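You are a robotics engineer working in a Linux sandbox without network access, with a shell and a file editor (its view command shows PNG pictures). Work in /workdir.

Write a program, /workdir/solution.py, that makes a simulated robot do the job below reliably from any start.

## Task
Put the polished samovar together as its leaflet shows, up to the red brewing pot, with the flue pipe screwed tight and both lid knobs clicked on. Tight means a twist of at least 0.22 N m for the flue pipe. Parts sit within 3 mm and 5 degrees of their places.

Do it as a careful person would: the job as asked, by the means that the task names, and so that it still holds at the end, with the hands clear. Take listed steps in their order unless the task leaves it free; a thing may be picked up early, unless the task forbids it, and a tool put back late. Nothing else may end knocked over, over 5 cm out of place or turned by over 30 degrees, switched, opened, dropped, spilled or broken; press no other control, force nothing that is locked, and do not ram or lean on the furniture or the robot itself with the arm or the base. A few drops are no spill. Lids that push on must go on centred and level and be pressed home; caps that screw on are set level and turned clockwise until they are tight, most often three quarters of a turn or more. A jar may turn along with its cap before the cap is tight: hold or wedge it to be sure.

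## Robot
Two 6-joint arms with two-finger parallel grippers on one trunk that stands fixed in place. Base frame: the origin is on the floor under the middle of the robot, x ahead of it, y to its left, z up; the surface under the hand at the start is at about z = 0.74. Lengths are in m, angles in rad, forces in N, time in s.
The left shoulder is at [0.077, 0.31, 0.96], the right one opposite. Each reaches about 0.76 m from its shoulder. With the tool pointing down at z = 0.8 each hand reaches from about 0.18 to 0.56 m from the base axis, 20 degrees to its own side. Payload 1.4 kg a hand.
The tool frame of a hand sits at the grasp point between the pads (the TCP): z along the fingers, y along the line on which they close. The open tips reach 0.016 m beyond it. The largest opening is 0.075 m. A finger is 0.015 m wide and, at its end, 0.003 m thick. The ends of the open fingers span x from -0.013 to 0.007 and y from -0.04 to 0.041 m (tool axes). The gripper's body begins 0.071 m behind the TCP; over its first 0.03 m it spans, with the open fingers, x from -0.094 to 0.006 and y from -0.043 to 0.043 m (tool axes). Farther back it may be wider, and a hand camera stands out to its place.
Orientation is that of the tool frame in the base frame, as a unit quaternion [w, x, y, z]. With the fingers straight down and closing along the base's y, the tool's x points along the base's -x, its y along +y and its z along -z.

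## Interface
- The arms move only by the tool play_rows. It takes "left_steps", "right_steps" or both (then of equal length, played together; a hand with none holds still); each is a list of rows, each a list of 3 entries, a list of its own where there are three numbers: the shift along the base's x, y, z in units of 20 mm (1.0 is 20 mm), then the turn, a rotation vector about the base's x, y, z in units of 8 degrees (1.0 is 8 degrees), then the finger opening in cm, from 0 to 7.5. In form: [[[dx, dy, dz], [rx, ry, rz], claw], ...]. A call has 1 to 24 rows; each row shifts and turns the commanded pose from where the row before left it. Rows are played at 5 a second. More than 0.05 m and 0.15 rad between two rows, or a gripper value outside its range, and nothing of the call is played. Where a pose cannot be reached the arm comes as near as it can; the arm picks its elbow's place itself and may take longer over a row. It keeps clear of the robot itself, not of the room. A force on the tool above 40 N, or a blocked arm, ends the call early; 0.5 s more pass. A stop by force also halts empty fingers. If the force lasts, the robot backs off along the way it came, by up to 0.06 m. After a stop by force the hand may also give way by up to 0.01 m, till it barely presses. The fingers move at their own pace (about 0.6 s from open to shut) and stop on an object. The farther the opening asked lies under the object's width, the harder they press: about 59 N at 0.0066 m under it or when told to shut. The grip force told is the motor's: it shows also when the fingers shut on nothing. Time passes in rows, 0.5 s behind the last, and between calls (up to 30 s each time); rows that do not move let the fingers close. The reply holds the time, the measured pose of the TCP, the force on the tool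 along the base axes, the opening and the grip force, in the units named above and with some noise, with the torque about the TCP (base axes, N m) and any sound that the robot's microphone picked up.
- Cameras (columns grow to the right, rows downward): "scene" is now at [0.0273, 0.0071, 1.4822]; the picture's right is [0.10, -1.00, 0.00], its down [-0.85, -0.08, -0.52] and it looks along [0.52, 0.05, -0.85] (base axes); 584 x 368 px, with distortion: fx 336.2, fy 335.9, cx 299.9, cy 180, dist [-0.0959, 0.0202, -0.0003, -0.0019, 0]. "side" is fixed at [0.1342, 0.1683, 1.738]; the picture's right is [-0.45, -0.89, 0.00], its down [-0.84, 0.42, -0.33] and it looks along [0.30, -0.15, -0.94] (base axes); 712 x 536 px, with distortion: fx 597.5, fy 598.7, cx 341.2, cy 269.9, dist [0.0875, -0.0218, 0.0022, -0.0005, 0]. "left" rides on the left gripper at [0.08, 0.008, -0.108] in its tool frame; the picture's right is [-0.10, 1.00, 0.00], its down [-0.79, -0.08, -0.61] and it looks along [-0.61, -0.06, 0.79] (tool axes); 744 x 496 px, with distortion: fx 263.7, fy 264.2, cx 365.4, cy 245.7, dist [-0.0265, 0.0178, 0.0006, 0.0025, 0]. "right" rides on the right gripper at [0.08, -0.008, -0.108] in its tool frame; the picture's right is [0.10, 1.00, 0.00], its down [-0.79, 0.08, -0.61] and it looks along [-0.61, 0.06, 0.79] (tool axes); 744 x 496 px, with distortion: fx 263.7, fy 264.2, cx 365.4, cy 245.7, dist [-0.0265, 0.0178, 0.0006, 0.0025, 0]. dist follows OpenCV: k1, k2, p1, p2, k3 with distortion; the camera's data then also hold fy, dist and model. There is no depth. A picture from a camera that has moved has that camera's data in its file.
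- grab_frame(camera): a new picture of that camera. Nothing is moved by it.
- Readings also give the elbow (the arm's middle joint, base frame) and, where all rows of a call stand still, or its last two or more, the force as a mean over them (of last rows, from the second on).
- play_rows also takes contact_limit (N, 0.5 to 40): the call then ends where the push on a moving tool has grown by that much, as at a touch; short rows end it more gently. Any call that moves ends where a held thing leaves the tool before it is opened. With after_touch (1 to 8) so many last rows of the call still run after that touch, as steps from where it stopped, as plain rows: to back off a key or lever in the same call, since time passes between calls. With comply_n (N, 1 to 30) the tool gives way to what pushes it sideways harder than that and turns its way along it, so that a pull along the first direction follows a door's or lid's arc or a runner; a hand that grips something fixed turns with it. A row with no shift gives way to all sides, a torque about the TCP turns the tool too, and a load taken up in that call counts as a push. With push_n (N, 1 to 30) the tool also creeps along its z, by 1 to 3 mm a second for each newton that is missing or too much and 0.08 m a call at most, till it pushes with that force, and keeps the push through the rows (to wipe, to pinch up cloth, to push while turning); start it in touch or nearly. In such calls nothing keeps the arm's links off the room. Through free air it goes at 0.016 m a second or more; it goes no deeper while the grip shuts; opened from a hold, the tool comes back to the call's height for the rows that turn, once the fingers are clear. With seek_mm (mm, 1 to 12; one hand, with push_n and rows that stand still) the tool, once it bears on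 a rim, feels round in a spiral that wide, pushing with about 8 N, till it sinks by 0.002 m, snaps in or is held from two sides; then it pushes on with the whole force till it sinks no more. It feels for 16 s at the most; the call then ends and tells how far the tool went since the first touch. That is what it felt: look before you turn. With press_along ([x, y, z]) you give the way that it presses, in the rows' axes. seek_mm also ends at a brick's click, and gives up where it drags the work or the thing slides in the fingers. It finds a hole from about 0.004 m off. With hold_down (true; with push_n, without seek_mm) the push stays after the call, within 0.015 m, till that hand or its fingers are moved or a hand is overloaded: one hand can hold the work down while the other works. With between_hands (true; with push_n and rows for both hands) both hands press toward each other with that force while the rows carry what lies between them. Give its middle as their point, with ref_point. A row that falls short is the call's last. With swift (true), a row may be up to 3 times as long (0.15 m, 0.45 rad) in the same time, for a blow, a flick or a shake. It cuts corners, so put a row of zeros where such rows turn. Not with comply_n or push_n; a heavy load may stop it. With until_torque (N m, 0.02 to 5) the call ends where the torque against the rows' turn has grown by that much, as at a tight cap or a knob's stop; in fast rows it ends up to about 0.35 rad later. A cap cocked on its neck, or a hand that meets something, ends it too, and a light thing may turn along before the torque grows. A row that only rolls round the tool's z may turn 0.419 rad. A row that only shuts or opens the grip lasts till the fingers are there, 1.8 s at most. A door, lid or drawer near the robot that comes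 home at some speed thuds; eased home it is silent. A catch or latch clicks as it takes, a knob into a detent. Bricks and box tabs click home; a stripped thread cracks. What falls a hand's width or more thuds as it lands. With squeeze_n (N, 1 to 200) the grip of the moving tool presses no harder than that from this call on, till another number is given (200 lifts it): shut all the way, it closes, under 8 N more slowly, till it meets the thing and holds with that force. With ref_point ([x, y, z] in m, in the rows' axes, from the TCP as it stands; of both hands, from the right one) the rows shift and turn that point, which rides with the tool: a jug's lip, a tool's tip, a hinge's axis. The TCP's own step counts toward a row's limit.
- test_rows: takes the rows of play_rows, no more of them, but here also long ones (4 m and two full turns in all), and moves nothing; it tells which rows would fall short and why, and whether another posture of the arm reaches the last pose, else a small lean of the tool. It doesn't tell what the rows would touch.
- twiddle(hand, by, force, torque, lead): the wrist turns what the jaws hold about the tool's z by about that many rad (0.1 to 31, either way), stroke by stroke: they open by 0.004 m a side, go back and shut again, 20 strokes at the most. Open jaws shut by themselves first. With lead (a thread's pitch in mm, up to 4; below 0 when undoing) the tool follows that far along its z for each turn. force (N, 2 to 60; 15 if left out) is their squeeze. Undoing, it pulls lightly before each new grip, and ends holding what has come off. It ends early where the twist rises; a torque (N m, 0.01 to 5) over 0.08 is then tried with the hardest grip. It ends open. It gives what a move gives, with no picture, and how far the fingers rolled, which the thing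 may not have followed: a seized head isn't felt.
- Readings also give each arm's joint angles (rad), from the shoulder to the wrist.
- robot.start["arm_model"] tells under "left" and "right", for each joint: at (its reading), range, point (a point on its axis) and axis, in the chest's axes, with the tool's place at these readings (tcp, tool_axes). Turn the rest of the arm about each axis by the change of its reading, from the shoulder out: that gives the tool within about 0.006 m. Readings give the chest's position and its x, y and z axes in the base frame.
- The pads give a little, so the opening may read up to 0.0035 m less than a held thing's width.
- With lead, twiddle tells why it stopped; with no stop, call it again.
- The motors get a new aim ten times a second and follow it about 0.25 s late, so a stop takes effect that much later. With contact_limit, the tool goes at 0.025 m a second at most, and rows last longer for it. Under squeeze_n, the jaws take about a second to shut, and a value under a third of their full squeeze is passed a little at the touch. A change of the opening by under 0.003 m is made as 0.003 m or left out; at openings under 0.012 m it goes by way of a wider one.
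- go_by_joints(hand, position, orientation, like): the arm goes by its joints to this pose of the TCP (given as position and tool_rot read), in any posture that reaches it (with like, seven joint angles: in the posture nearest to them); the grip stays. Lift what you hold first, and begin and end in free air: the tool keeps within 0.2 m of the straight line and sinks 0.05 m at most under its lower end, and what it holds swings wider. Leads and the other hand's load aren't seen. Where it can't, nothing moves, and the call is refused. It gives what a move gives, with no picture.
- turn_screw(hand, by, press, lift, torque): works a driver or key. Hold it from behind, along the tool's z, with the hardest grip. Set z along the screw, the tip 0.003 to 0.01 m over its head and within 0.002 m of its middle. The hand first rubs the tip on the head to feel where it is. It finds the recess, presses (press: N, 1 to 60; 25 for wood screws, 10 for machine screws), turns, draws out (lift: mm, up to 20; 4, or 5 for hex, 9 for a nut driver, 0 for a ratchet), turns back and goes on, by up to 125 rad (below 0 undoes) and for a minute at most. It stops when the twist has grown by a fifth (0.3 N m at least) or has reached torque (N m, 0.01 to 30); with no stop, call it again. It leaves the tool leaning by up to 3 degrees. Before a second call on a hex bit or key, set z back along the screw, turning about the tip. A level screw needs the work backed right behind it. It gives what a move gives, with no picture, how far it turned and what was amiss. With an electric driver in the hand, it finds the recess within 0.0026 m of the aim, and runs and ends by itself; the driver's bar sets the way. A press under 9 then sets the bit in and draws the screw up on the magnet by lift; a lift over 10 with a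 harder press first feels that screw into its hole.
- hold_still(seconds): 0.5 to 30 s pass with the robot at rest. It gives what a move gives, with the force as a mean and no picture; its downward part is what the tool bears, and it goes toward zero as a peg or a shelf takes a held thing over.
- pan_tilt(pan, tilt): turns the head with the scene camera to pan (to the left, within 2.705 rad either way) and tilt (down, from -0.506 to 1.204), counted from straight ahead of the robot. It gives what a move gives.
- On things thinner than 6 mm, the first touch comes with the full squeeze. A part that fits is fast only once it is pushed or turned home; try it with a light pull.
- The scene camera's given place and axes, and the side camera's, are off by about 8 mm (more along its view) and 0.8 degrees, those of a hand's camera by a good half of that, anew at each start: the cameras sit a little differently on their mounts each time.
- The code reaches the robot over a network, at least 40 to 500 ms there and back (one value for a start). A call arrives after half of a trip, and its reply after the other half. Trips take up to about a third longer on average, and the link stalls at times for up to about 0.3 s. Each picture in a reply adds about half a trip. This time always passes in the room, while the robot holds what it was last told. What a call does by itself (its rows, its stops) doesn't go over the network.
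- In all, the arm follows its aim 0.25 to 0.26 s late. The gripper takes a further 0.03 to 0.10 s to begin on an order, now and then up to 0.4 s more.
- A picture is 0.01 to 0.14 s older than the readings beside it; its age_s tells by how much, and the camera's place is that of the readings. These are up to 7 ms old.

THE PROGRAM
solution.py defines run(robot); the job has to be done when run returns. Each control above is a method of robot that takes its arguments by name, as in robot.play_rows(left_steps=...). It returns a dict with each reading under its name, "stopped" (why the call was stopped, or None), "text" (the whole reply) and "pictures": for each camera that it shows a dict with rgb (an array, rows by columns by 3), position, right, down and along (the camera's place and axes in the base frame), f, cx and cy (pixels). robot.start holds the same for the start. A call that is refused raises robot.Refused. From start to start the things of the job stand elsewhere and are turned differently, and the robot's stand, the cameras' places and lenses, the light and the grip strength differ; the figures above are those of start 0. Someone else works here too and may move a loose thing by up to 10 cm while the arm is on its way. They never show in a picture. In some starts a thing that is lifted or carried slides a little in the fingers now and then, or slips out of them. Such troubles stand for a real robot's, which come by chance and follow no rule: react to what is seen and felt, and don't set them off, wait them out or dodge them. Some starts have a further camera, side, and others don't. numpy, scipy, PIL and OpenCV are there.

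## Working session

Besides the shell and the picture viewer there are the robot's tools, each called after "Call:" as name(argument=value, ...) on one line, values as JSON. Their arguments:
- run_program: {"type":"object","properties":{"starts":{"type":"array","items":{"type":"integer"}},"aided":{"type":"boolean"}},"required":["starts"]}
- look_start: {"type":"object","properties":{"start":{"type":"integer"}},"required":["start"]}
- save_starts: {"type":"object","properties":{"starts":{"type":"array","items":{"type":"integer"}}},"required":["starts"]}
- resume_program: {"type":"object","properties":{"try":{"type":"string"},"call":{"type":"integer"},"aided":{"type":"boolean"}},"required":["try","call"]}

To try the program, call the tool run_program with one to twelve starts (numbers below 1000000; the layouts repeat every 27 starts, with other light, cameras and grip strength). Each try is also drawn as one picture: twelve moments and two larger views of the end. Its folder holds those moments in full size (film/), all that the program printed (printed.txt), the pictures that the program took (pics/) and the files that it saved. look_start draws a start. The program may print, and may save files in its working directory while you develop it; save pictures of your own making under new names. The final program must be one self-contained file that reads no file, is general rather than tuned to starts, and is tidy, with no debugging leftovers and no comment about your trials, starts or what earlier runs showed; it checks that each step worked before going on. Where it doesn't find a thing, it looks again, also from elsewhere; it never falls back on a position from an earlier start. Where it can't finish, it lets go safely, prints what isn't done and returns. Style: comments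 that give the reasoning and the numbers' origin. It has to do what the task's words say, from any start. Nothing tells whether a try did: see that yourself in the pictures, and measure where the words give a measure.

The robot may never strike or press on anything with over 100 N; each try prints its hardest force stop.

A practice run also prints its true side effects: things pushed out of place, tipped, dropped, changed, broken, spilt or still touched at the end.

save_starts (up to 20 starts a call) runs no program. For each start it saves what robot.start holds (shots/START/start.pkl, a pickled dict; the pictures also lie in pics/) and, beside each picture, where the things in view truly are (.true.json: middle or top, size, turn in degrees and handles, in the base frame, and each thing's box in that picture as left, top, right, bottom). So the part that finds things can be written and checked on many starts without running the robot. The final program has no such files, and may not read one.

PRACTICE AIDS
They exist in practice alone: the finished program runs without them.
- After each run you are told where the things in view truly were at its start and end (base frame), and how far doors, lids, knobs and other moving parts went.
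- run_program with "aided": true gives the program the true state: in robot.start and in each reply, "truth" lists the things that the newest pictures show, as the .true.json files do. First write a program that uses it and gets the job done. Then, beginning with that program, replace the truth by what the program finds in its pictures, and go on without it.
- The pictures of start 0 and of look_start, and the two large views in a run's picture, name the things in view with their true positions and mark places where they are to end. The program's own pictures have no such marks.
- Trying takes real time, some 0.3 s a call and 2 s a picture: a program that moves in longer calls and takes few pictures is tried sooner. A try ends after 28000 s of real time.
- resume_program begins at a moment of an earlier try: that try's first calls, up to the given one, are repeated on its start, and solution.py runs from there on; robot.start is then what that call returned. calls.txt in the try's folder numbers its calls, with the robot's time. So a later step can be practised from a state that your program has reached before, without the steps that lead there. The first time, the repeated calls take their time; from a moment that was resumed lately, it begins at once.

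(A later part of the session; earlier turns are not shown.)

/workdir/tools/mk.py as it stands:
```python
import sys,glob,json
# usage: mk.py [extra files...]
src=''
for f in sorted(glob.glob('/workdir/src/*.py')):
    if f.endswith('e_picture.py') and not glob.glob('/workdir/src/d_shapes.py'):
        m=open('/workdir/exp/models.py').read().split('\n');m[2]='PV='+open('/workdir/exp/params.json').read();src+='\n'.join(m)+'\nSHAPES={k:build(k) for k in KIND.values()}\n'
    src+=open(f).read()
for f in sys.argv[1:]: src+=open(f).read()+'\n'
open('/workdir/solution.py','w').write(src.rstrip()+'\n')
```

```bash
cd /workdir && cat src/k_work.py src/l_survey.py
```

```text
# ----------------------------------------------------------------------------
# Picking and placing
# ----------------------------------------------------------------------------

PARKED = np.array([1.3, -0.1, 1.75, 1.2, 0, 0])  # out to the side, clear of the table and of the head's view
OVERLOOK = np.array([-0.5, 0.1, 1.6, 1.2, 0, 0])  # high over the middle of the table


def clearing(tool, thing):
    """How far the tool has to rise for its fingertips to be just above the thing."""
    return (thing.skin() @ way_in(tool)).max() - (apply(tool, TIP_CORNERS) @ way_in(tool)).min() + 6 * MM


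class Hands:
    def __init__(self, robot):
        self.robot, self.world = robot, World()
        self.arms = [Arm(robot, self.world, side) for side in SIDES]
        self.eyes = Eyes(robot, self.world)
        self.busy = []  # the arm at work, and the other if it is watching

    def other(self, arm):
        return next(each for each in self.arms if each is not arm)

    def go(self, arm, posture):
        if slack(posture) < 0 or not (way := Space(arm).way_to(posture)):
            raise Setback(f"the {arm.side} arm finds no way")
        arm.follow(way, 25 * MM if arm.held else 35 * MM)

    def park(self, arm):
        if np.abs(arm.q - arm.mirrored(PARKED)).max() > 0.15:
            self.go(arm, arm.mirrored(PARKED))

    def travel(self, arm, T):
        self.park(self.other(arm))
        self.busy = [arm]
        self.go(arm, arm.posture(T))

    def watch(self, thing, T, tools):
        """One camera is unsure of distance. So the other hand looks at `thing`, at T, from another side,
        where it is out of the way of a hand that works at the poses `tools`."""
        arm, other = self.busy[0], self.other(self.busy[0])
        blocking = [item for tool in tools for item in arm.shapes(arm.posture(tool))]
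        _, view = viewpoint([other], thing, T, 55 * DEG, [arm.camera.pose()[:3, 3]], blocking)
        if view is not None and (way := Space(other).way_to(other.posture(view))):
            other.follow(way, 35 * MM)
            self.busy = [arm, other]

    def grasp(self, thing, move):
        arm, grip = move.arm, move.grip

        def tool(height):
            T = thing.pose() @ grip.askew @ move.tool
            return shifted(T, height * way_in(T))

        # The fingers take their new opening at once, so they must have room for that where they are.
        space = Space(arm)
        if min(space.gaps(arm.q, each, 6 * MM).min() for each in np.linspace(arm.opening, grip.opening, 6)) < 5 * MM:
            self.park(arm)
        arm.opening, clear = grip.opening, clearing(tool(0), thing)
        self.travel(arm, tool(max(HOVER, clear)))
        self.world.loosen(thing, spread((0.7, 0.7, 0), (0, 0, 1)), pose(at=thing.middle()))
        self.eyes.take_stock(self.eyes.picture(arm), within=0.33)
        if not all(each.found for each in self.world.things):
            raise Setback("something has been moved")
        for _ in range(3):
            arm.settle(tool(clear), within=1.2 * MM)
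            self.eyes.check([arm], thing)
            if length((tool(clear) - arm.pose())[:2, 3]) < 2 * MM:
                break
        arm.settle(tool(0), within=1 * MM)
        arm.set_opening(max(grip.width - 10 * MM, 0), step=8 * MM)
        if abs(arm.width + 1 * MM - grip.width) > 3 * MM:
            arm.set_opening(grip.opening)
            thing.examined = False
            raise Setback(f"the fingers have not got hold of {thing}")
        self.take_hold(arm, thing, grip)
        thing.local = thing.local @ grip.askew

    def pick(self, thing, move):
        """Takes `thing`, unless it is in the hand already, and lifts it clear."""
        if move.arm.held is not thing:
            self.grasp(thing, move)
            self.rise(move.arm, HOVER)
            self.eyes.look([move.arm], thing)

    def take_hold(self, arm, thing, grip):
        self.world.attach(thing, arm)
        self.world.loosen(thing, spread((0.4, 1.5, 0.4), (2.5, 1, 2.5)), arm.pose() @ pose(at=PAD))
        arm.held, arm.grip, arm.load, arm.opening = thing, grip, thing.kind.kg, 0

    def let_go(self, arm, parent):
        thing = arm.held
        self.world.attach(thing, parent)
        self.world.loosen(thing, spread(1, 2))
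        arm.held, arm.load = None, 0.0
        arm.follow([arm.q], 5 * MM)  # without the load the arm would spring up
        arm.opening = arm.width
        arm.set_opening(arm.grip.opening, step=15 * MM)

    def rise(self, arm, by):
        """Lifts the hand, as far as it has room."""
        for share in (1, 0.85, 0.7, 0.4):
            T = shifted(arm.pose(), share * by * way_in(arm.pose()))
            if slack(arm.posture(T)) > 0.02:
                return arm.glide(T)

    def leave(self, arm, under=None, fast=False):
        """Lets go of the held thing, draws back, and sees that it has stayed, unless it is `fast`."""
        thing = arm.held
        self.let_go(arm, under)
        if under:
            self.world.loosen(under.root(), spread((0.5, 0.5, 0), (0, 0, 0.5)))
        else:
            self.rests(thing)
        self.rise(arm, max(HOVER, clearing(arm.pose(), thing) + 6 * MM))
        (self.eyes.look if fast else self.eyes.check)(self.busy, thing, under)

    def rests(self, thing):
        """Takes it as known that `thing` rests on the table."""
        level = pose(at=thing.middle())
        self.world.loosen(thing, spread((0, 0, 2), (2, 2, 0)), level)
        self.world.insist(None, thing, thing.kind.at_rest(thing.pose()), spread((999, 999, 0.3), (0.2, 0.2, 999)), level)

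    def lower(self, arm, goal, under=None, entry=0.0, proud=0.0):
        """Brings the held thing down to the pose `goal()`, on the part `under` or on the table. It meets
        that part `entry` m above this pose, and comes to rest `proud` m above it."""
        thing = arm.held

        def tool(height, aside=0, steps=0):
            return shifted(turned(goal(), steps), height * EZ + aside) @ inverse(thing.local)

        def miss():
            return (thing.pose() - goal())[:3, 3]

        self.travel(arm, tool(entry + 20 * MM))
        swept = [tool(0, 0, steps) for steps in range(0, TURNS, 2 if arm.grip is PIPE_END else TURNS)]
        self.watch(thing, shifted(goal(), entry * EZ),
                   [arm.pose()] + [T for T in swept + [tool(55 * MM)] if slack(arm.posture(T)) > 0])
        self.eyes.look(self.busy, thing, under)
        for attempt in range(7):
            aside = min(attempt, 1) * 1.3 * MM * rot_z(2.4 * attempt) @ EX
            for _ in range(4):
                arm.settle(tool(entry + 5 * MM, aside), within=0.6 * MM if under else 3 * MM)
                self.eyes.look(self.busy, thing, under)
                if length((miss() - aside)[:2]) < 0.8 * MM or not under:
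                    break
            # The arm is soft, so a step that is blocked presses with a few newtons only.
            height, last = miss()[2], FAR
            while height > proud + 0.8 * MM and last - height > 1.5 * MM:
                arm.glide(tool(max(height - 7 * MM, proud - 1.5 * MM), aside), pace=3 * MM)
                height, last = miss()[2], height
            arm.bear_down(3)
            if miss()[2] > proud + 2 * MM:
                self.world.loosen(thing, spread(1, 1.5))
                self.eyes.look(self.busy, thing, under)
            if miss()[2] < proud + (2.5 if under else 8) * MM:
                return
        raise Setback(f"{thing} does not go in")

    def click_on(self, arm):
        """Presses a knob ever harder till it is heard to snap. Push fits take up to 25 N."""
        for push in range(8, 33, 4):
            if "snap" not in self.world.heard:
                arm.bear_down(push)
        arm.bear_down(2)
        return "snap" in self.world.heard

    def screw_tight(self, arm, goal, under):
        """Turns the pipe clockwise, stroke by stroke, till its twist is well over the 0.22 N m asked for."""
        pipe, twists = arm.held, [0.07]  # the wrist's own friction, in N m, which the median will tell better

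        def rolled(T, angle):
            axis = pose(at=goal()[:3, 3])
            return axis @ pose(rot_z(angle)) @ inverse(axis) @ T

        # Pushing down starts the thread. Once the twist rises, a harder push keeps the foot from
        # turning on the table; if it turns even so, the twist that it keeps up has to do.
        stiff = strained = 0
        for _ in range(12):
            T = arm.pose()
            while slack(arm.posture(T := rolled(T, -0.07 if stiff else -0.3))) > REACH_SLACK:
                T[2, 3] = arm.pose()[2, 3]
                arm.glide(T, push=24 if stiff else 7)
                twist = arm.reply[arm.side + "_moment"][2]
                twists += [twist] * (twist < 0.2)
                twist -= np.median(twists)
                stiff = 4 if twist > 0.12 else max(stiff - 1, 0)
                strained += twist > 0.27
                if twist > 0.38 or strained > 5:
                    return arm.bear_down(2)
            self.let_go(arm, under)
            back = [arm.pose()]
            while slack(arm.posture(T := rolled(back[-1], 0.15))) > REACH_SLACK:
                back.append(T)
            arm.follow([arm.posture(T) for T in back], 10 * MM)
            self.world.loosen(under, spread((1, 1, 0), (0, 0, 1)))
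            self.eyes.look(self.busy, pipe, under.group()[0])
            turn = bearing(back[-1][:, 0]) - bearing(arm.grip.tools[0][:, 0])
            arm.settle(pose(rot_z(turn), np.r_[goal()[:2, 3], pipe.pose()[2, 3]]) @ arm.grip.tools[0], within=1 * MM)
            arm.set_opening(0)
            self.take_hold(arm, pipe, arm.grip)
        raise Setback("the flue pipe does not get tight")


# ----------------------------------------------------------------------------
# Getting to know where everything is
# ----------------------------------------------------------------------------

class Stuck(Exception):
    """The job cannot be finished."""


class Survey(Hands):
    def __init__(self, robot):
        super().__init__(robot)
        # Large things come first: what they explain in a picture cannot be taken for a small one.
        for kind in (LEAFLET, LID, FOOT, URN, POT, HOLDER, CROWN, RING, PIPE, CAP, KEY, KNOB, KNOB):
            Thing(self.world, kind)
        for x in (0, 60):
            fork = pose(rot_x(np.pi / 2), np.array([x, 0, 16.6]) * MM)
            self.world.reset(Thing(self.world, HANDLE), self.the(HOLDER), fork, spread(0.7, 1))
        robot.pan_tilt(pan=0.08, tilt=0.95)  # takes in the table from the trunk to the top of the leaflet

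    def the(self, kind):
        return next(thing for thing in self.world.things if thing.kind is kind)

    def missing(self):
        return [thing for thing in self.world.things if not thing.found]

    def go_and_see(self, thing, T, slant, seen_from):
        """Takes a hand to a new view of `thing` at T, and adds it to the places `seen_from`. Gives that hand, if any."""
        tallest = max((min(2 * other.shape.radius, 0.14) for other in self.missing()), default=0)
        arm, tool = viewpoint([arm for arm in self.arms if not arm.held], thing, T, slant, seen_from,
                              lowest=TABLE_Z + tallest + 50 * MM)
        if arm:
            self.travel(arm, tool)
            seen_from.append(arm.camera.pose()[:3, 3])
        return arm

    def find_all(self, guess=lambda picture, thing: None):
        """Finds what is missing: from the head, then from the hands round its last place, then all over
        the table. `guess` may find it elsewhere than on the table."""
        for arm in self.arms:
            if not arm.held:
                self.park(arm)
        overview = self.eyes.search()
        for arm in self.arms:
            # Till its camera has seen the parts, a hand may be centimetres from where it is read to be.
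            if self.world.doubt(None, arm)[3:].max() > 2 * DEG and self.the(URN).found + self.the(FOOT).found:
                self.travel(arm, arm.frames_at(arm.mirrored(OVERLOOK))[-1])
                self.eyes.take_bearings(self.eyes.picture(arm), 99)
        for thing in self.missing():
            seen_from, lying = [], thing.kind.ways_to_lie(thing.kind.rests[0])[0]
            places = [] if thing.first_place is None else [thing.pose(), thing.kind.at_rest(thing.pose())] * 2
            places += [shifted(lying, [x, y, 0]) for y in (-0.2, 0.1, 0.4) for x in (0.25, 0.55)]
            for T in places:
                if not thing.found and (arm := self.go_and_see(thing, T, 45 * DEG, seen_from)):
                    guess(self.eyes.search(arm).picture, thing)
                    del seen_from[:-2]
            if not thing.found:
                raise Stuck(f"{thing} cannot be found")
        self.world.clutter = overview.clutter()

    def examine(self, thing):
        """Sees from close by which way round `thing` lies and, if it has strayed, whether it lies flat."""
        seen_from, turns = [], thing.kind.mix_ups
        lead = 0 if len(turns) > 1 else np.inf
        enough = 2.5 if thing.kind in (FOOT, LID) else 8  # about half of what a good view gives
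        if thing.strayed:
            self.world.loosen(thing, spread(4, 6), pose(at=thing.middle()))
        for view in range(3):
            # The foot's pads show only from low down.
            if (lead < enough or thing.strayed and view < 2) and (
                    arm := self.go_and_see(thing, thing.pose(), (66 if thing.kind is FOOT else 40) * DEG, seen_from)):
                picture, = self.eyes.check([arm], thing)
                if lead < enough:
                    lead = max(lead, self.eyes.tell_turn(picture, thing, turns, lead))
        if thing.strayed and (np.abs(change_between(thing.pose(), thing.kind.at_rest(thing.pose()))) < spread(2.5, 5)).all():
            self.rests(thing)
        thing.examined, thing.strayed = True, False
```

```bash
cd /workdir && cat src/i_space.py; cat exp/dev.py exp/e3.py
```

```text
# ----------------------------------------------------------------------------
# Keeping clear of things, and finding a way between them
# ----------------------------------------------------------------------------

REACH_SLACK = 0.07  # rad kept from the joints' ends, for friction, load and corrections
WAY_CLEARANCE = 20 * MM  # a moving hand trails its command by 10 mm and more
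TIGHTEST = 2.6 * MM  # skins that cross have points nearer than this


@functools.cache
def hand_balls(opening):
    """Points on a hand, and a margin for each that grows with its distance from the tips."""
    points = np.vstack([PALM.skin, CAMERA_STALK.skin]
                       + [shape.skin + sign * opening / 2 * EY for sign, shape in FINGERS.items()])
    points = np.vstack([thinned(points[(low < points[:, 2]) & (points[:, 2] <= high)], cell * MM)
                        for low, high, cell in ((-0.008, 1, 4), (-0.04, -0.008, 9), (-1, -0.04, 17))])
    return np.column_stack([points, np.minimum(0.07 * (0.0154 - points[:, 2]), 8 * MM)])


@functools.cache
def limb_balls():
    return [(joint, np.column_stack([np.linspace(a, b, int(length(np.subtract(b, a)) / 25) + 2)]) * MM, r * MM)
            for joint, a, b, r in LIMBS if joint > 1]


class Space:
    """What one arm has to keep clear of, as a cloud of points."""

    def __init__(self, arm, but=(), also=(), other_arm=True):
        self.arm = arm
        clouds = [apply(arm.base, TRUNK.skin) + 8 * MM * EX, *also]  # the robot itself stops short of its trunk
        clouds += [thing.skin() for thing in arm.world.things if thing.found and thing not in but and thing is not arm.held]
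        for other in arm.world.arms:
            if other_arm and other is not arm:
                clouds += [apply(T, shape.skin) for shape, T in other.shapes()]
        self.tree = cKDTree(np.vstack(clouds + arm.world.clutter), balanced_tree=False, compact_nodes=False)

    def gaps(self, q, opening, within, load=None):
        """Clearance of each point of the arm, and of the thing `load` in its hand, up to `within`."""
        frames, hand = self.arm.frames_at(q), hand_balls(round(opening, 3))
        groups = [(apply(frames[-1], hand[:, :3]), hand[:, 3])]
        groups += [(apply(frames[joint], points), radius) for joint, points, radius in limb_balls()]
        if load:
            groups.append((apply(frames[-1] @ load.local, load.shape.coarse_skin), 0))
        gaps = [np.minimum(self.tree.query(points, distance_upper_bound=within + np.max(margin))[0],
                           points[:, 2] - TABLE_Z + 1 * MM) - margin for points, margin in groups]
        return np.minimum(np.concatenate(gaps), within)

    def gap(self, q):
        arm = self.arm
        return self.gaps(q, arm.width if arm.held else arm.opening, 40 * MM, arm.held).min()

    def detours(self, ends):
        """Postures to try on the way: first some above its two ends, then ever wilder mixes of those."""
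        arm, known = self.arm, list(ends)
        # Higher up, the hand may have to draw back, or to lean back about what it holds.
        for up, (back, lean), q in itertools.product((0.04, 0.1, 0.18), ((0, 0), (0.07, 0), (0.03, 0.45)), ends):
            T, (out, across, _) = arm.frames_at(q)[-1], rot_z(q[0]).T
            pivot = pose(at=(T @ arm.held.local if arm.held else T)[:3, 3])
            above = arm.posture(shifted(pivot, up * EZ - back * out) @ pose(rot_of(-lean * across)) @ inverse(pivot) @ T)
            if slack(above) > REACH_SLACK:
                known.append(above)
                yield above
        dice = np.random.default_rng(0)
        for wildness in np.linspace(0.1, 0.5, 400):
            one, other = dice.choice(known, 2)
            q = dice.normal(one + (other - one) * dice.random(6).round(), wildness)
            if slack(q := np.clip(q, JOINT_LOW + REACH_SLACK, JOINT_HIGH - REACH_SLACK)) > REACH_SLACK / 2:
                yield q

    def way_to(self, goal):
        """Postures that lead the arm to `goal`, if any. A tree of clear legs grows from each end till they meet."""
        ends = [self.arm.q, goal]
        # The ends lie near things, so less room is asked for there.
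        at_ends = np.array([min(gap, 0.6 * gap) - 1.5 * MM for gap in map(self.gap, ends)])

        def toward(start, end):
            """The last clear posture on the straight way from `start` to `end`."""
            whole, done, last = sweep(end - start), 0, start
            while done < whole:
                q = start + (end - start) * done / whole
                need = min(clearance, *(at_ends + 0.08 * sweep(ends - q)))
                if (spare := self.gap(q) - need) < 0:
                    return last
                done, last = done + spare + max(need, 6 * MM), q
            return end

        def nearest(tree, q):
            return min(tree, key=lambda way: sweep(way[-1] - q))

        for clearance in (WAY_CLEARANCE, WAY_CLEARANCE / 3):
            trees = [[end] for end in ends[:1]], [[end] for end in ends[1:]]
            for aim, k in itertools.product([goal, *self.detours(ends)], (0, 1)):
                branch = nearest(trees[k], aim)
                if sweep((q := toward(branch[-1], aim)) - branch[-1]) < 10 * MM and q is not goal:
                    continue
                trees[k].append(branch := branch + [q])
                other = nearest(trees[1 - k], q)
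                if toward(q, other[-1]) is other[-1]:
                    rest, way = (branch + other[::-1])[::1 - 2 * k], []
                    while len(rest) > 1:  # leaves out the corners that can be cut
                        rest = rest[next(i for i in range(len(rest) - 1, 0, -1)
                                         if i == 1 or toward(rest[0], rest[i]) is rest[i]):]
                        way.append(rest[0])
                    return way


def sweep(change):
    """About how far (m) the farthest point of an arm moves when its joints change by so much."""
    return length(change * [0.55, 0.55, 0.4, 0.3, 0.22, 0.16])


# ----------------------------------------------------------------------------
# Choosing the hand and the grip for a move
# ----------------------------------------------------------------------------

HOVER = 40 * MM  # from this far above a hand takes its first look


def way_in(tool):
    """The fingers come from as nearly above as they can without sweeping sideways."""
    return unit(EZ - tool[2, 1] * tool[:3, 1])


def workable(tool):
    """The fingers point downward, and close along a line that is not too steep."""
    return tool[2, 2] < 0 and abs(tool[2, 1]) < 0.55


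def effort(space, tool, opening, rise):
    """How awkward it is to work with the tool at this pose, and to rise from it."""
    low = space.arm.posture(tool)
    if slack(low) < REACH_SLACK:
        return np.inf
    high = space.arm.posture(shifted(tool, rise * way_in(tool)))
    if slack(high) < REACH_SLACK:
        return np.inf
    gaps = space.gaps(low, opening, 20 * MM)
    for q in (high, (low + high) / 2):
        if gaps.min() > TIGHTEST:
            gaps = np.minimum(gaps, space.gaps(q, opening, 20 * MM))
    if gaps.min() <= TIGHTEST:
        return np.inf
    # A nearly straight elbow magnifies the motors' jitter; a leaning hand sees less well and
    # meets the part askew.
    return (np.square(1 - gaps / (20 * MM)).sum() / 25 + 3 * ramp(min(low[2], high[2]), 1.3, 0.6) ** 2
            + ramp(min(slack(low), slack(high)), 0.4, REACH_SLACK) + 0.1 * low[5] ** 2
            + 2 * (1 + tool[2, 2]) + 6 * abs(tool[2, 1])
            + sum(2 * (length(change_between(T, tool) / spread(80, 25)) < 1) for T in space.arm.balked))


@dataclasses.dataclass
class Move:
    cost: float = np.inf
    arm: Arm = None
    grip: Grip = None
    tool: np.ndarray = None  # in the thing's frame
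    goal: np.ndarray = None

    def __bool__(self):
        return self.arm is not None


class Planner:
    """Weighs the ways of moving one thing."""

    def __init__(self, thing, grips=None, but=(), also=()):
        self.thing, self.grips = thing, grips or thing.kind.grips
        self.spaces = {arm: Space(arm, [thing, *but], also, other_arm=False) for arm in thing.world.arms}
        self.efforts = {}

    def effort(self, arm, tool, opening, rise):
        key = arm, (tool + 1e-7).round(4).tobytes(), opening, rise
        if key not in self.efforts:
            self.efforts[key] = effort(self.spaces[arm], tool, opening, rise)
        return self.efforts[key]

    def picks(self, start=None):
        """The ways of picking the thing up from the pose `start`, or from where it is, best first."""
        if start is None:
            start, arm = self.thing.pose(), self.thing.parent
            if arm in self.spaces:
                return [Move(0, arm, arm.grip, inverse(self.thing.local))]
        picks = [Move(grip.cost + self.effort(arm, T, grip.opening, HOVER), arm, grip, tool)
                 for grip in self.grips for tool, T in zip(grip.tools, start @ grip.askew @ grip.tools)
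                 if workable(T) for arm in self.spaces]
        return sorted((pick for pick in picks if pick.cost < np.inf), key=lambda pick: pick.cost)

    def pick_cost(self, start=None):
        return min((pick.cost for pick in self.picks(start)), default=np.inf)

    def best(self, picks, goals, rise=HOVER):
        """The easiest move that begins with one of `picks` and ends at one of the poses `goals`."""
        best = Move()
        for pick, goal in itertools.product(picks, goals):
            if pick.cost > best.cost - 0.05:
                break
            if workable(T := goal @ pick.tool):
                cost = pick.cost + self.effort(pick.arm, T, pick.grip.opening, rise)
                if cost < best.cost:
                    best = dataclasses.replace(pick, cost=cost, goal=goal)
        return best


# ----------------------------------------------------------------------------
# Choosing where a hand's camera looks from
# ----------------------------------------------------------------------------

STANCES = [(abs(lean - 10) / 120 + (roll / 130) ** 2, rot_y(-lean * DEG) @ DOWN @ rot_z(roll * DEG))
           for lean in (-15, 10, 35, 60) for roll in range(-100, 101, 25)]


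def viewpoint(arms, thing, T, slant, unlike=(), blocking=(), lowest=0):
    """The arm and the tool's pose that best show `thing` at T: from `slant` rad off its axis, and from another
    side than the cameras at the places `unlike`. The arm keeps off the placed shapes `blocking` and above `lowest`."""
    middle, options = apply(T, thing.shape.centre), []
    costs, rots = map(np.array, zip(*STANCES))
    for azimuth, elevation in itertools.product(range(0, 360, 18), (24, 36, 50, 66)):
        way = rot_z(azimuth * DEG) @ rot_y(-elevation * DEG) @ EX
        cost = (((np.arccos(abs(way @ T[:3, 2])) - slant) / (22 * DEG)) ** 2
                + sum(4 * max(way @ unit(place - middle), 0) ** 2 for place in unlike))
        for arm, distance in itertools.product(arms, (0.19, 0.24, 0.3, 0.37)):
            eye = middle + (distance + 0.4 * thing.shape.radius) * way
            facing = rot_z(bearing(eye - shoulder(arm.side))) @ rots
            right, down, ahead = (-way @ facing @ arm.mount[:3, :3]).T
            # The lower part of the picture shows the hand itself.
            for k in np.flatnonzero((np.abs(right) < 0.9 * ahead) & (np.abs(down + 0.2 * ahead) < 0.42 * ahead)):
                options.append((cost + distance / 0.1 + costs[k], arm, facing[k], eye))

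    marks = apply(T, thing.shape.coarse_skin[::len(thing.shape.coarse_skin) // 50 + 1])
    placed = [(other.shape, other.pose()) for other in thing.world.things if other.found and other is not thing]
    placed += [(TRUNK, pose()), *blocking]
    clouds = [apply(at, shape.skin) for shape, at in [(thing.shape, T), *blocking]]
    spaces = {arm: Space(arm, also=clouds, other_arm=False) for arm in arms}
    best = np.inf, None, None
    for cost, arm, rot, eye in sorted(options, key=lambda option: option[0]):
        if cost > best[0] - 0.3:
            break
        q = arm.posture(tool := pose(rot, eye - rot @ arm.mount[:3, 3]))
        if slack(q) > REACH_SLACK and tool[2, 3] > lowest and spaces[arm].gaps(q, arm.opening, 36 * MM).min() > 35 * MM:
            hidden = cast(eye, unit(marks - eye), placed + arm.shapes(q, stalk=False))[0] < length(marks - eye) - 3 * MM
            seen = apply(inverse(tool @ arm.mount), marks)
            cut_off = (np.abs(seen[:, :2]) > seen[:, 2:] * [1.25, 0.83]).any()  # a little inside the picture's edges
            cost += 5 * hidden.mean() + 3 * cut_off + ramp(q[2], 1.1, 0.6)
            best = min(best, (cost, arm, tool), key=lambda option: option[0])
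    return best[1:]


# ---- development hooks ----
import pickle,time,sys,os,json
np.set_printoptions(precision=1,suppress=True,linewidth=200)
U=spread(1,1);LOG=open('log.txt','w');D=dict(pic=0,call=0,t=0,truth={},robot=None);SNAPS=open('snaps.pkl','wb')
_print=print
def log(*a,raw=0):
    if not raw: flush()
    _print(f"[{D['call']} {D['t']:.0f}s]",*a,file=LOG,flush=True)
KIND={'samovar foot':'foot','vent ring':'ring','samovar urn':'urn','flue pipe':'pipe','samovar lid':'lid','lid knob':'knob','samovar crown':'crown','red brewing pot':'pot','brewing pot lid':'cap','tap key':'key','samovar handle':'handle','polishing holder':'holder'}
def true_pose(t):
    k=KIND[t['name']];R=rot_z(t['yaw']*DEG);c=np.array(t['centre'])
    if k=='handle': return pose(R@rot_x(np.pi/2),c)
    if k=='pipe':
        if t['tilt']<80: return None
        R=R@rot_y(np.pi/2);return pose(R,c-R@[0,0,.068])
    if t['tilt']>1: return None
    c=c-R@{'urn':[0,-.027,0],'pot':[.002,0,0]}.get(k,[0,0,0]);c[2]=t['foot_top_z'][0]
    return pose(R,c)
SHORT={id(globals()[k.upper()].shape):k for k in [*KIND.values(),'leaflet']}
def nm(t): return SHORT.get(id(t.shape),'f') if t else '-'
class Spy:
    def __init__(s,robot): s.r=robot;s.start=robot.start;s.Refused=robot.Refused;D['robot']=s
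    def __getattr__(s,n):
        def f(**kw):
            if n!='grab_frame': flush()
            r=getattr(s.r,n)(**kw);D['call']+=1;D['t']=r.get('t',D['t']);D['last']=r
            if r.get('pictures'): D['pic']+=1;D['data']=list(r['pictures'].values())[0];D['truth']=[u for u in D['truth'] if u['name'] not in [v['name'] for v in r.get('truth',[])]]+r.get('truth',[])
            if n=='hold_still': log('HOLD')
            if r.get('stopped'): log('STOPPED',r['stopped'])
            for l in r.get('text','').split('\n'):
                if l and not l.startswith(('left_','right_','t:','chest','head pan')) and (k:=''.join(c for c in l if not c.isdigit())) not in D.setdefault('common',set()):
                    log('TEXT',l[:400],raw=1)
                    if not any(x in l for x in ('heard','short','command')): D['common'].add(k)
            return r
        return f
def hook(cls,name,after=None,before=None):
    f=getattr(cls,name)
    def g(*a,**k):
        if before: before(*a,**k)
        r=f(*a,**k)
        if after: after(r,*a,**k)
        return r
    setattr(cls,name,g)
def true_of(t):
    c=[u for u in D['truth'] if KIND.get(u['name'])==nm(t)]
    return min(c,key=lambda u:length(u['centre']-t.middle())) if c else None
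PEND=[];FITLOG=[]
def flush():
    for n,c,p in PEND:
        w=p.camera.world;a=p.camera.parent;arm=isinstance(a,Linkage)
        pickle.dump(dict(pic=n,call=c,side=a.side if arm else 'scene',cam=p.camera.pose(),tool=a.pose() if arm else None,width=a.width if arm else 0,things=[(nm(t),t.pose(),None,nm(t.parent) if isinstance(t.parent,Thing) else 'arm' if t.parent else None) for t in w.things if t.found],truth=D['truth']),SNAPS);SNAPS.flush()
    if PEND: log('look',''.join(getattr(p.camera.parent,'side','s')[0] for n,c,p in PEND),' '.join(FITLOG),raw=1)
    PEND.clear();FITLOG.clear()
hook(Eyes,'picture',lambda p,*a:PEND.append((D['pic'],D['call'],p)),lambda *a:FITLOG and flush())
hook(World,'sight',lambda q,w,ps,b,*g:q is not None and not g and nm(b)!='f' and FITLOG.append(f'{nm(b)[:4]}{q*100:.0f}'))
def tr(u): return f"true {np.array(u['centre'][:2])*1e3} {np.array(u['foot_top_z'])*1e3} t{u['tilt']} y{u['yaw']}" if u else ''
_track=Eyes.track
def track(e,ps,seen,moved):
    T0=moved.local;q=_track(e,ps,seen,moved);T=seen.pose();d=change_between(T0,moved.local)
    FITLOG.append(f"| {nm(seen)} q{(q or 0)*100:.0f} d{length(d[:3])*1e3:.1f},{length(d[3:])/DEG:.1f} {T[:3,3]*1e3} t{angle_between(T[:3,2],EZ)/DEG:.1f} {tr(true_of(seen))}");return q
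Eyes.track=track
hook(Eyes,'tell_turn',lambda l,e,p,t,*a:FITLOG.append(f"| TURN {nm(t)} lead {l:.1f} yaw {bearing(t.pose()[:,2*(t.kind is PIPE)])/DEG:.0f}"))
hook(Search,'find',lambda r,s,t:FITLOG.append(f"| FIND {nm(t)} {t.middle()*1e3 if t.found else 'NO'}"))
def after_glide(r,a,T,*x,**k):
    spot=a.held.local[:,3] if a.held else [0,0,0,1]
    log('  glide',a.side[0],'err',((a.pose()-T)@spot)[:3]*1e3,'z %.1f'%((a.pose()@spot)[2]*1e3),a.reply[a.side+'_force'],a.reply[a.side+'_moment'][2] if 'push' in k else 'L' if 'learn' in k else '')
hook(Arm,'glide',after_glide)
hook(Arm,'set_opening',lambda r,a,*x,**k:log('  opening %.1f width %.1f'%(a.opening*1e3,a.width*1e3),a.reply[a.side+'_gripper_force']))
hook(Space,'way_to',lambda r,s,g:log('  way',s.arm.side[0],r and len(r),g))
import io
def _named():
    N={}
    for k,v in globals().items():
        if isinstance(v,Kind): N.update({k:v,k+'s':v.shape},**{f'{k}{i}':g for i,g in enumerate(v.grips)})
    return dict(N,pe=PIPE_END,f1=FINGERS[1],f2=FINGERS[-1],robot=D['robot'],**{f'seat{i}':s for i,s in enumerate(SEATS)})
def save_state(h,name):
    ids={id(v):k for k,v in _named().items()};P=pickle.Pickler(f:=open(f'state_{name}.pkl','wb'));P.persistent_id=lambda o:ids.get(id(o)) or ('class'+o.__name__ if isinstance(o,type) and globals().get(o.__name__) is o else None)
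    R=[a.reply for a in h.arms]
    for a in h.arms: a.reply=None
    P.dump((h,D['call']));f.close()
    for a,r in zip(h.arms,R): a.reply=r
    log('=== STATE',name,'cpu %.0f'%time.process_time())
def load_state(f):
    N=_named();P=pickle.Unpickler(open(f,'rb'));P.persistent_load=lambda k:globals()[k[5:]] if k.startswith('class') else N[k];h,D['call']=P.load();return h
RESUME=None
LAST=99
def log_move(s,t,m): log('MOVE',nm(t),m.arm.side,'cost %.1f'%m.cost,'tilt %.0f'%(angle_between(m.tool[:3,2],-EZ)/DEG),'w %.0f'%(m.grip.width*1e3),'from',t.middle()[:2]*1e3,'to',m.goal[:3,3]*1e3);D.setdefault('moves',[]).append(f'{nm(t)}:{m.arm.side[0]}{m.cost:.0f}')
hook(Hands,'pick',before=log_move)
hook(Arm,'bear_down',lambda r,a,p:log('  bear',p,'z %.1f'%(a.held.pose()[2,3]*1e3),a.reply[a.side+'_force']))
hook(Job,'nearest_fit',lambda T,h,t,seat:log('SITS',nm(t),change_between(T,t.pose())/U))
_vp=viewpoint
def viewpoint(arms,thing,T,slant,unlike=(),*a,**k):
    t0=time.process_time();arm,tool=_vp(arms,thing,T,slant,unlike,*a,**k);m=apply(T,thing.shape.centre)
    if arm: v=(tool@arm.mount)[:3,3]-m;log('VIEW',nm(thing),arm.side,'d %.2f el %.0f'%(length(v),90-angle_between(v,EZ)/DEG),'apart',[round(angle_between(v,p-m)/DEG) for p in unlike],'cpu %.1f'%(time.process_time()-t0))
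    else: log('VIEW',nm(thing),'NONE cpu %.1f'%(time.process_time()-t0))
    return arm,tool
def print(*a): log('PRINT',*a);D.setdefault('said',[]).append(f"{D['call']}:"+' '.join(a).replace('Trying again: ','')[:44])
def verdict(robot):
    robot.grab_frame(camera='scene');T={}
    for u in D['truth']: T.setdefault(KIND.get(u['name']),[]).append(u)
    if 'urn' not in T: return ''
    u=T['urn'][0];R=rot_z(u['yaw']*DEG);o=np.array(T['foot'][0]['centre']);o[2]=0;out='';worst=0
    for k,at,fold in[('ring',(0,0,782),0),('urn',(0,-28.7,843),1),('pipe',(0,0,866),0),('key',(0,-86,841),2),('handle',(81,0,877),0),('handle',(-81,0,877),0),('lid',(0,0,906),2),('knob',(44,0,916),0),('knob',(-44,0,916),0),('crown',(0,0,933),0),('pot',(0,0,970),1),('cap',(0,0,1006),0),('foot',(0,0,776),6)]:
        e,v=min(((R.T@(v['centre']-o)*1e3-at,v) for v in T[k]),key=lambda x:length(x[0]));a=wrap(v['yaw']-u['yaw'],360/fold) if fold else 0
        log('END',k,e,'yaw %.0f tilt'%a,v['tilt']);worst=max(worst,length(e))
        if length(e)>2.5 or abs(a)>3.5 or v['tilt']>3 and k!='handle': out+=f' {k}:{length(e):.1f}mm,{a:.0f}d,t{v["tilt"]}'
    return 'OK %.1f'%worst if not out else 'CHECK'+out[:150]
_persist=Job.persist
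def persist(h,seat=None):
    i=SEATS.index(seat)+1 if seat else 0
    if i>LAST or i<D.get('first',0): return
    save_state(h,f'{i}{SHORT[id(seat.kind.shape)] if seat else "foot"}');_persist(h,seat)
Job.persist=persist
hook(Job,'place_foot',before=lambda h:h.table is None and save_state(h,'0surveyed'))
_run=run
def run(robot):
    robot=Spy(robot)
    try:
        if RESUME:
            import re;h=load_state(RESUME);Job.__init__=lambda s,r:s.__dict__.update(h.__dict__);D['first']=int(re.search(r'state_(\d+)',RESUME)[1])
            for a in h.arms: a.reply=robot.start
        _run(robot);v=verdict(robot);log('VERDICT',v,D.get('said'));_print(v,'cpu %.0f'%time.process_time(),D.get('said',[])[:6])
    except Exception:
        import traceback;log(traceback.format_exc());_print(traceback.format_exc()[-500:])
```

```bash
cd /workdir && export OMP_NUM_THREADS=1 && python tools/mk.py exp/dev.py exp/e3.py && wc -l solution.py
```

```text
2500 solution.py
```

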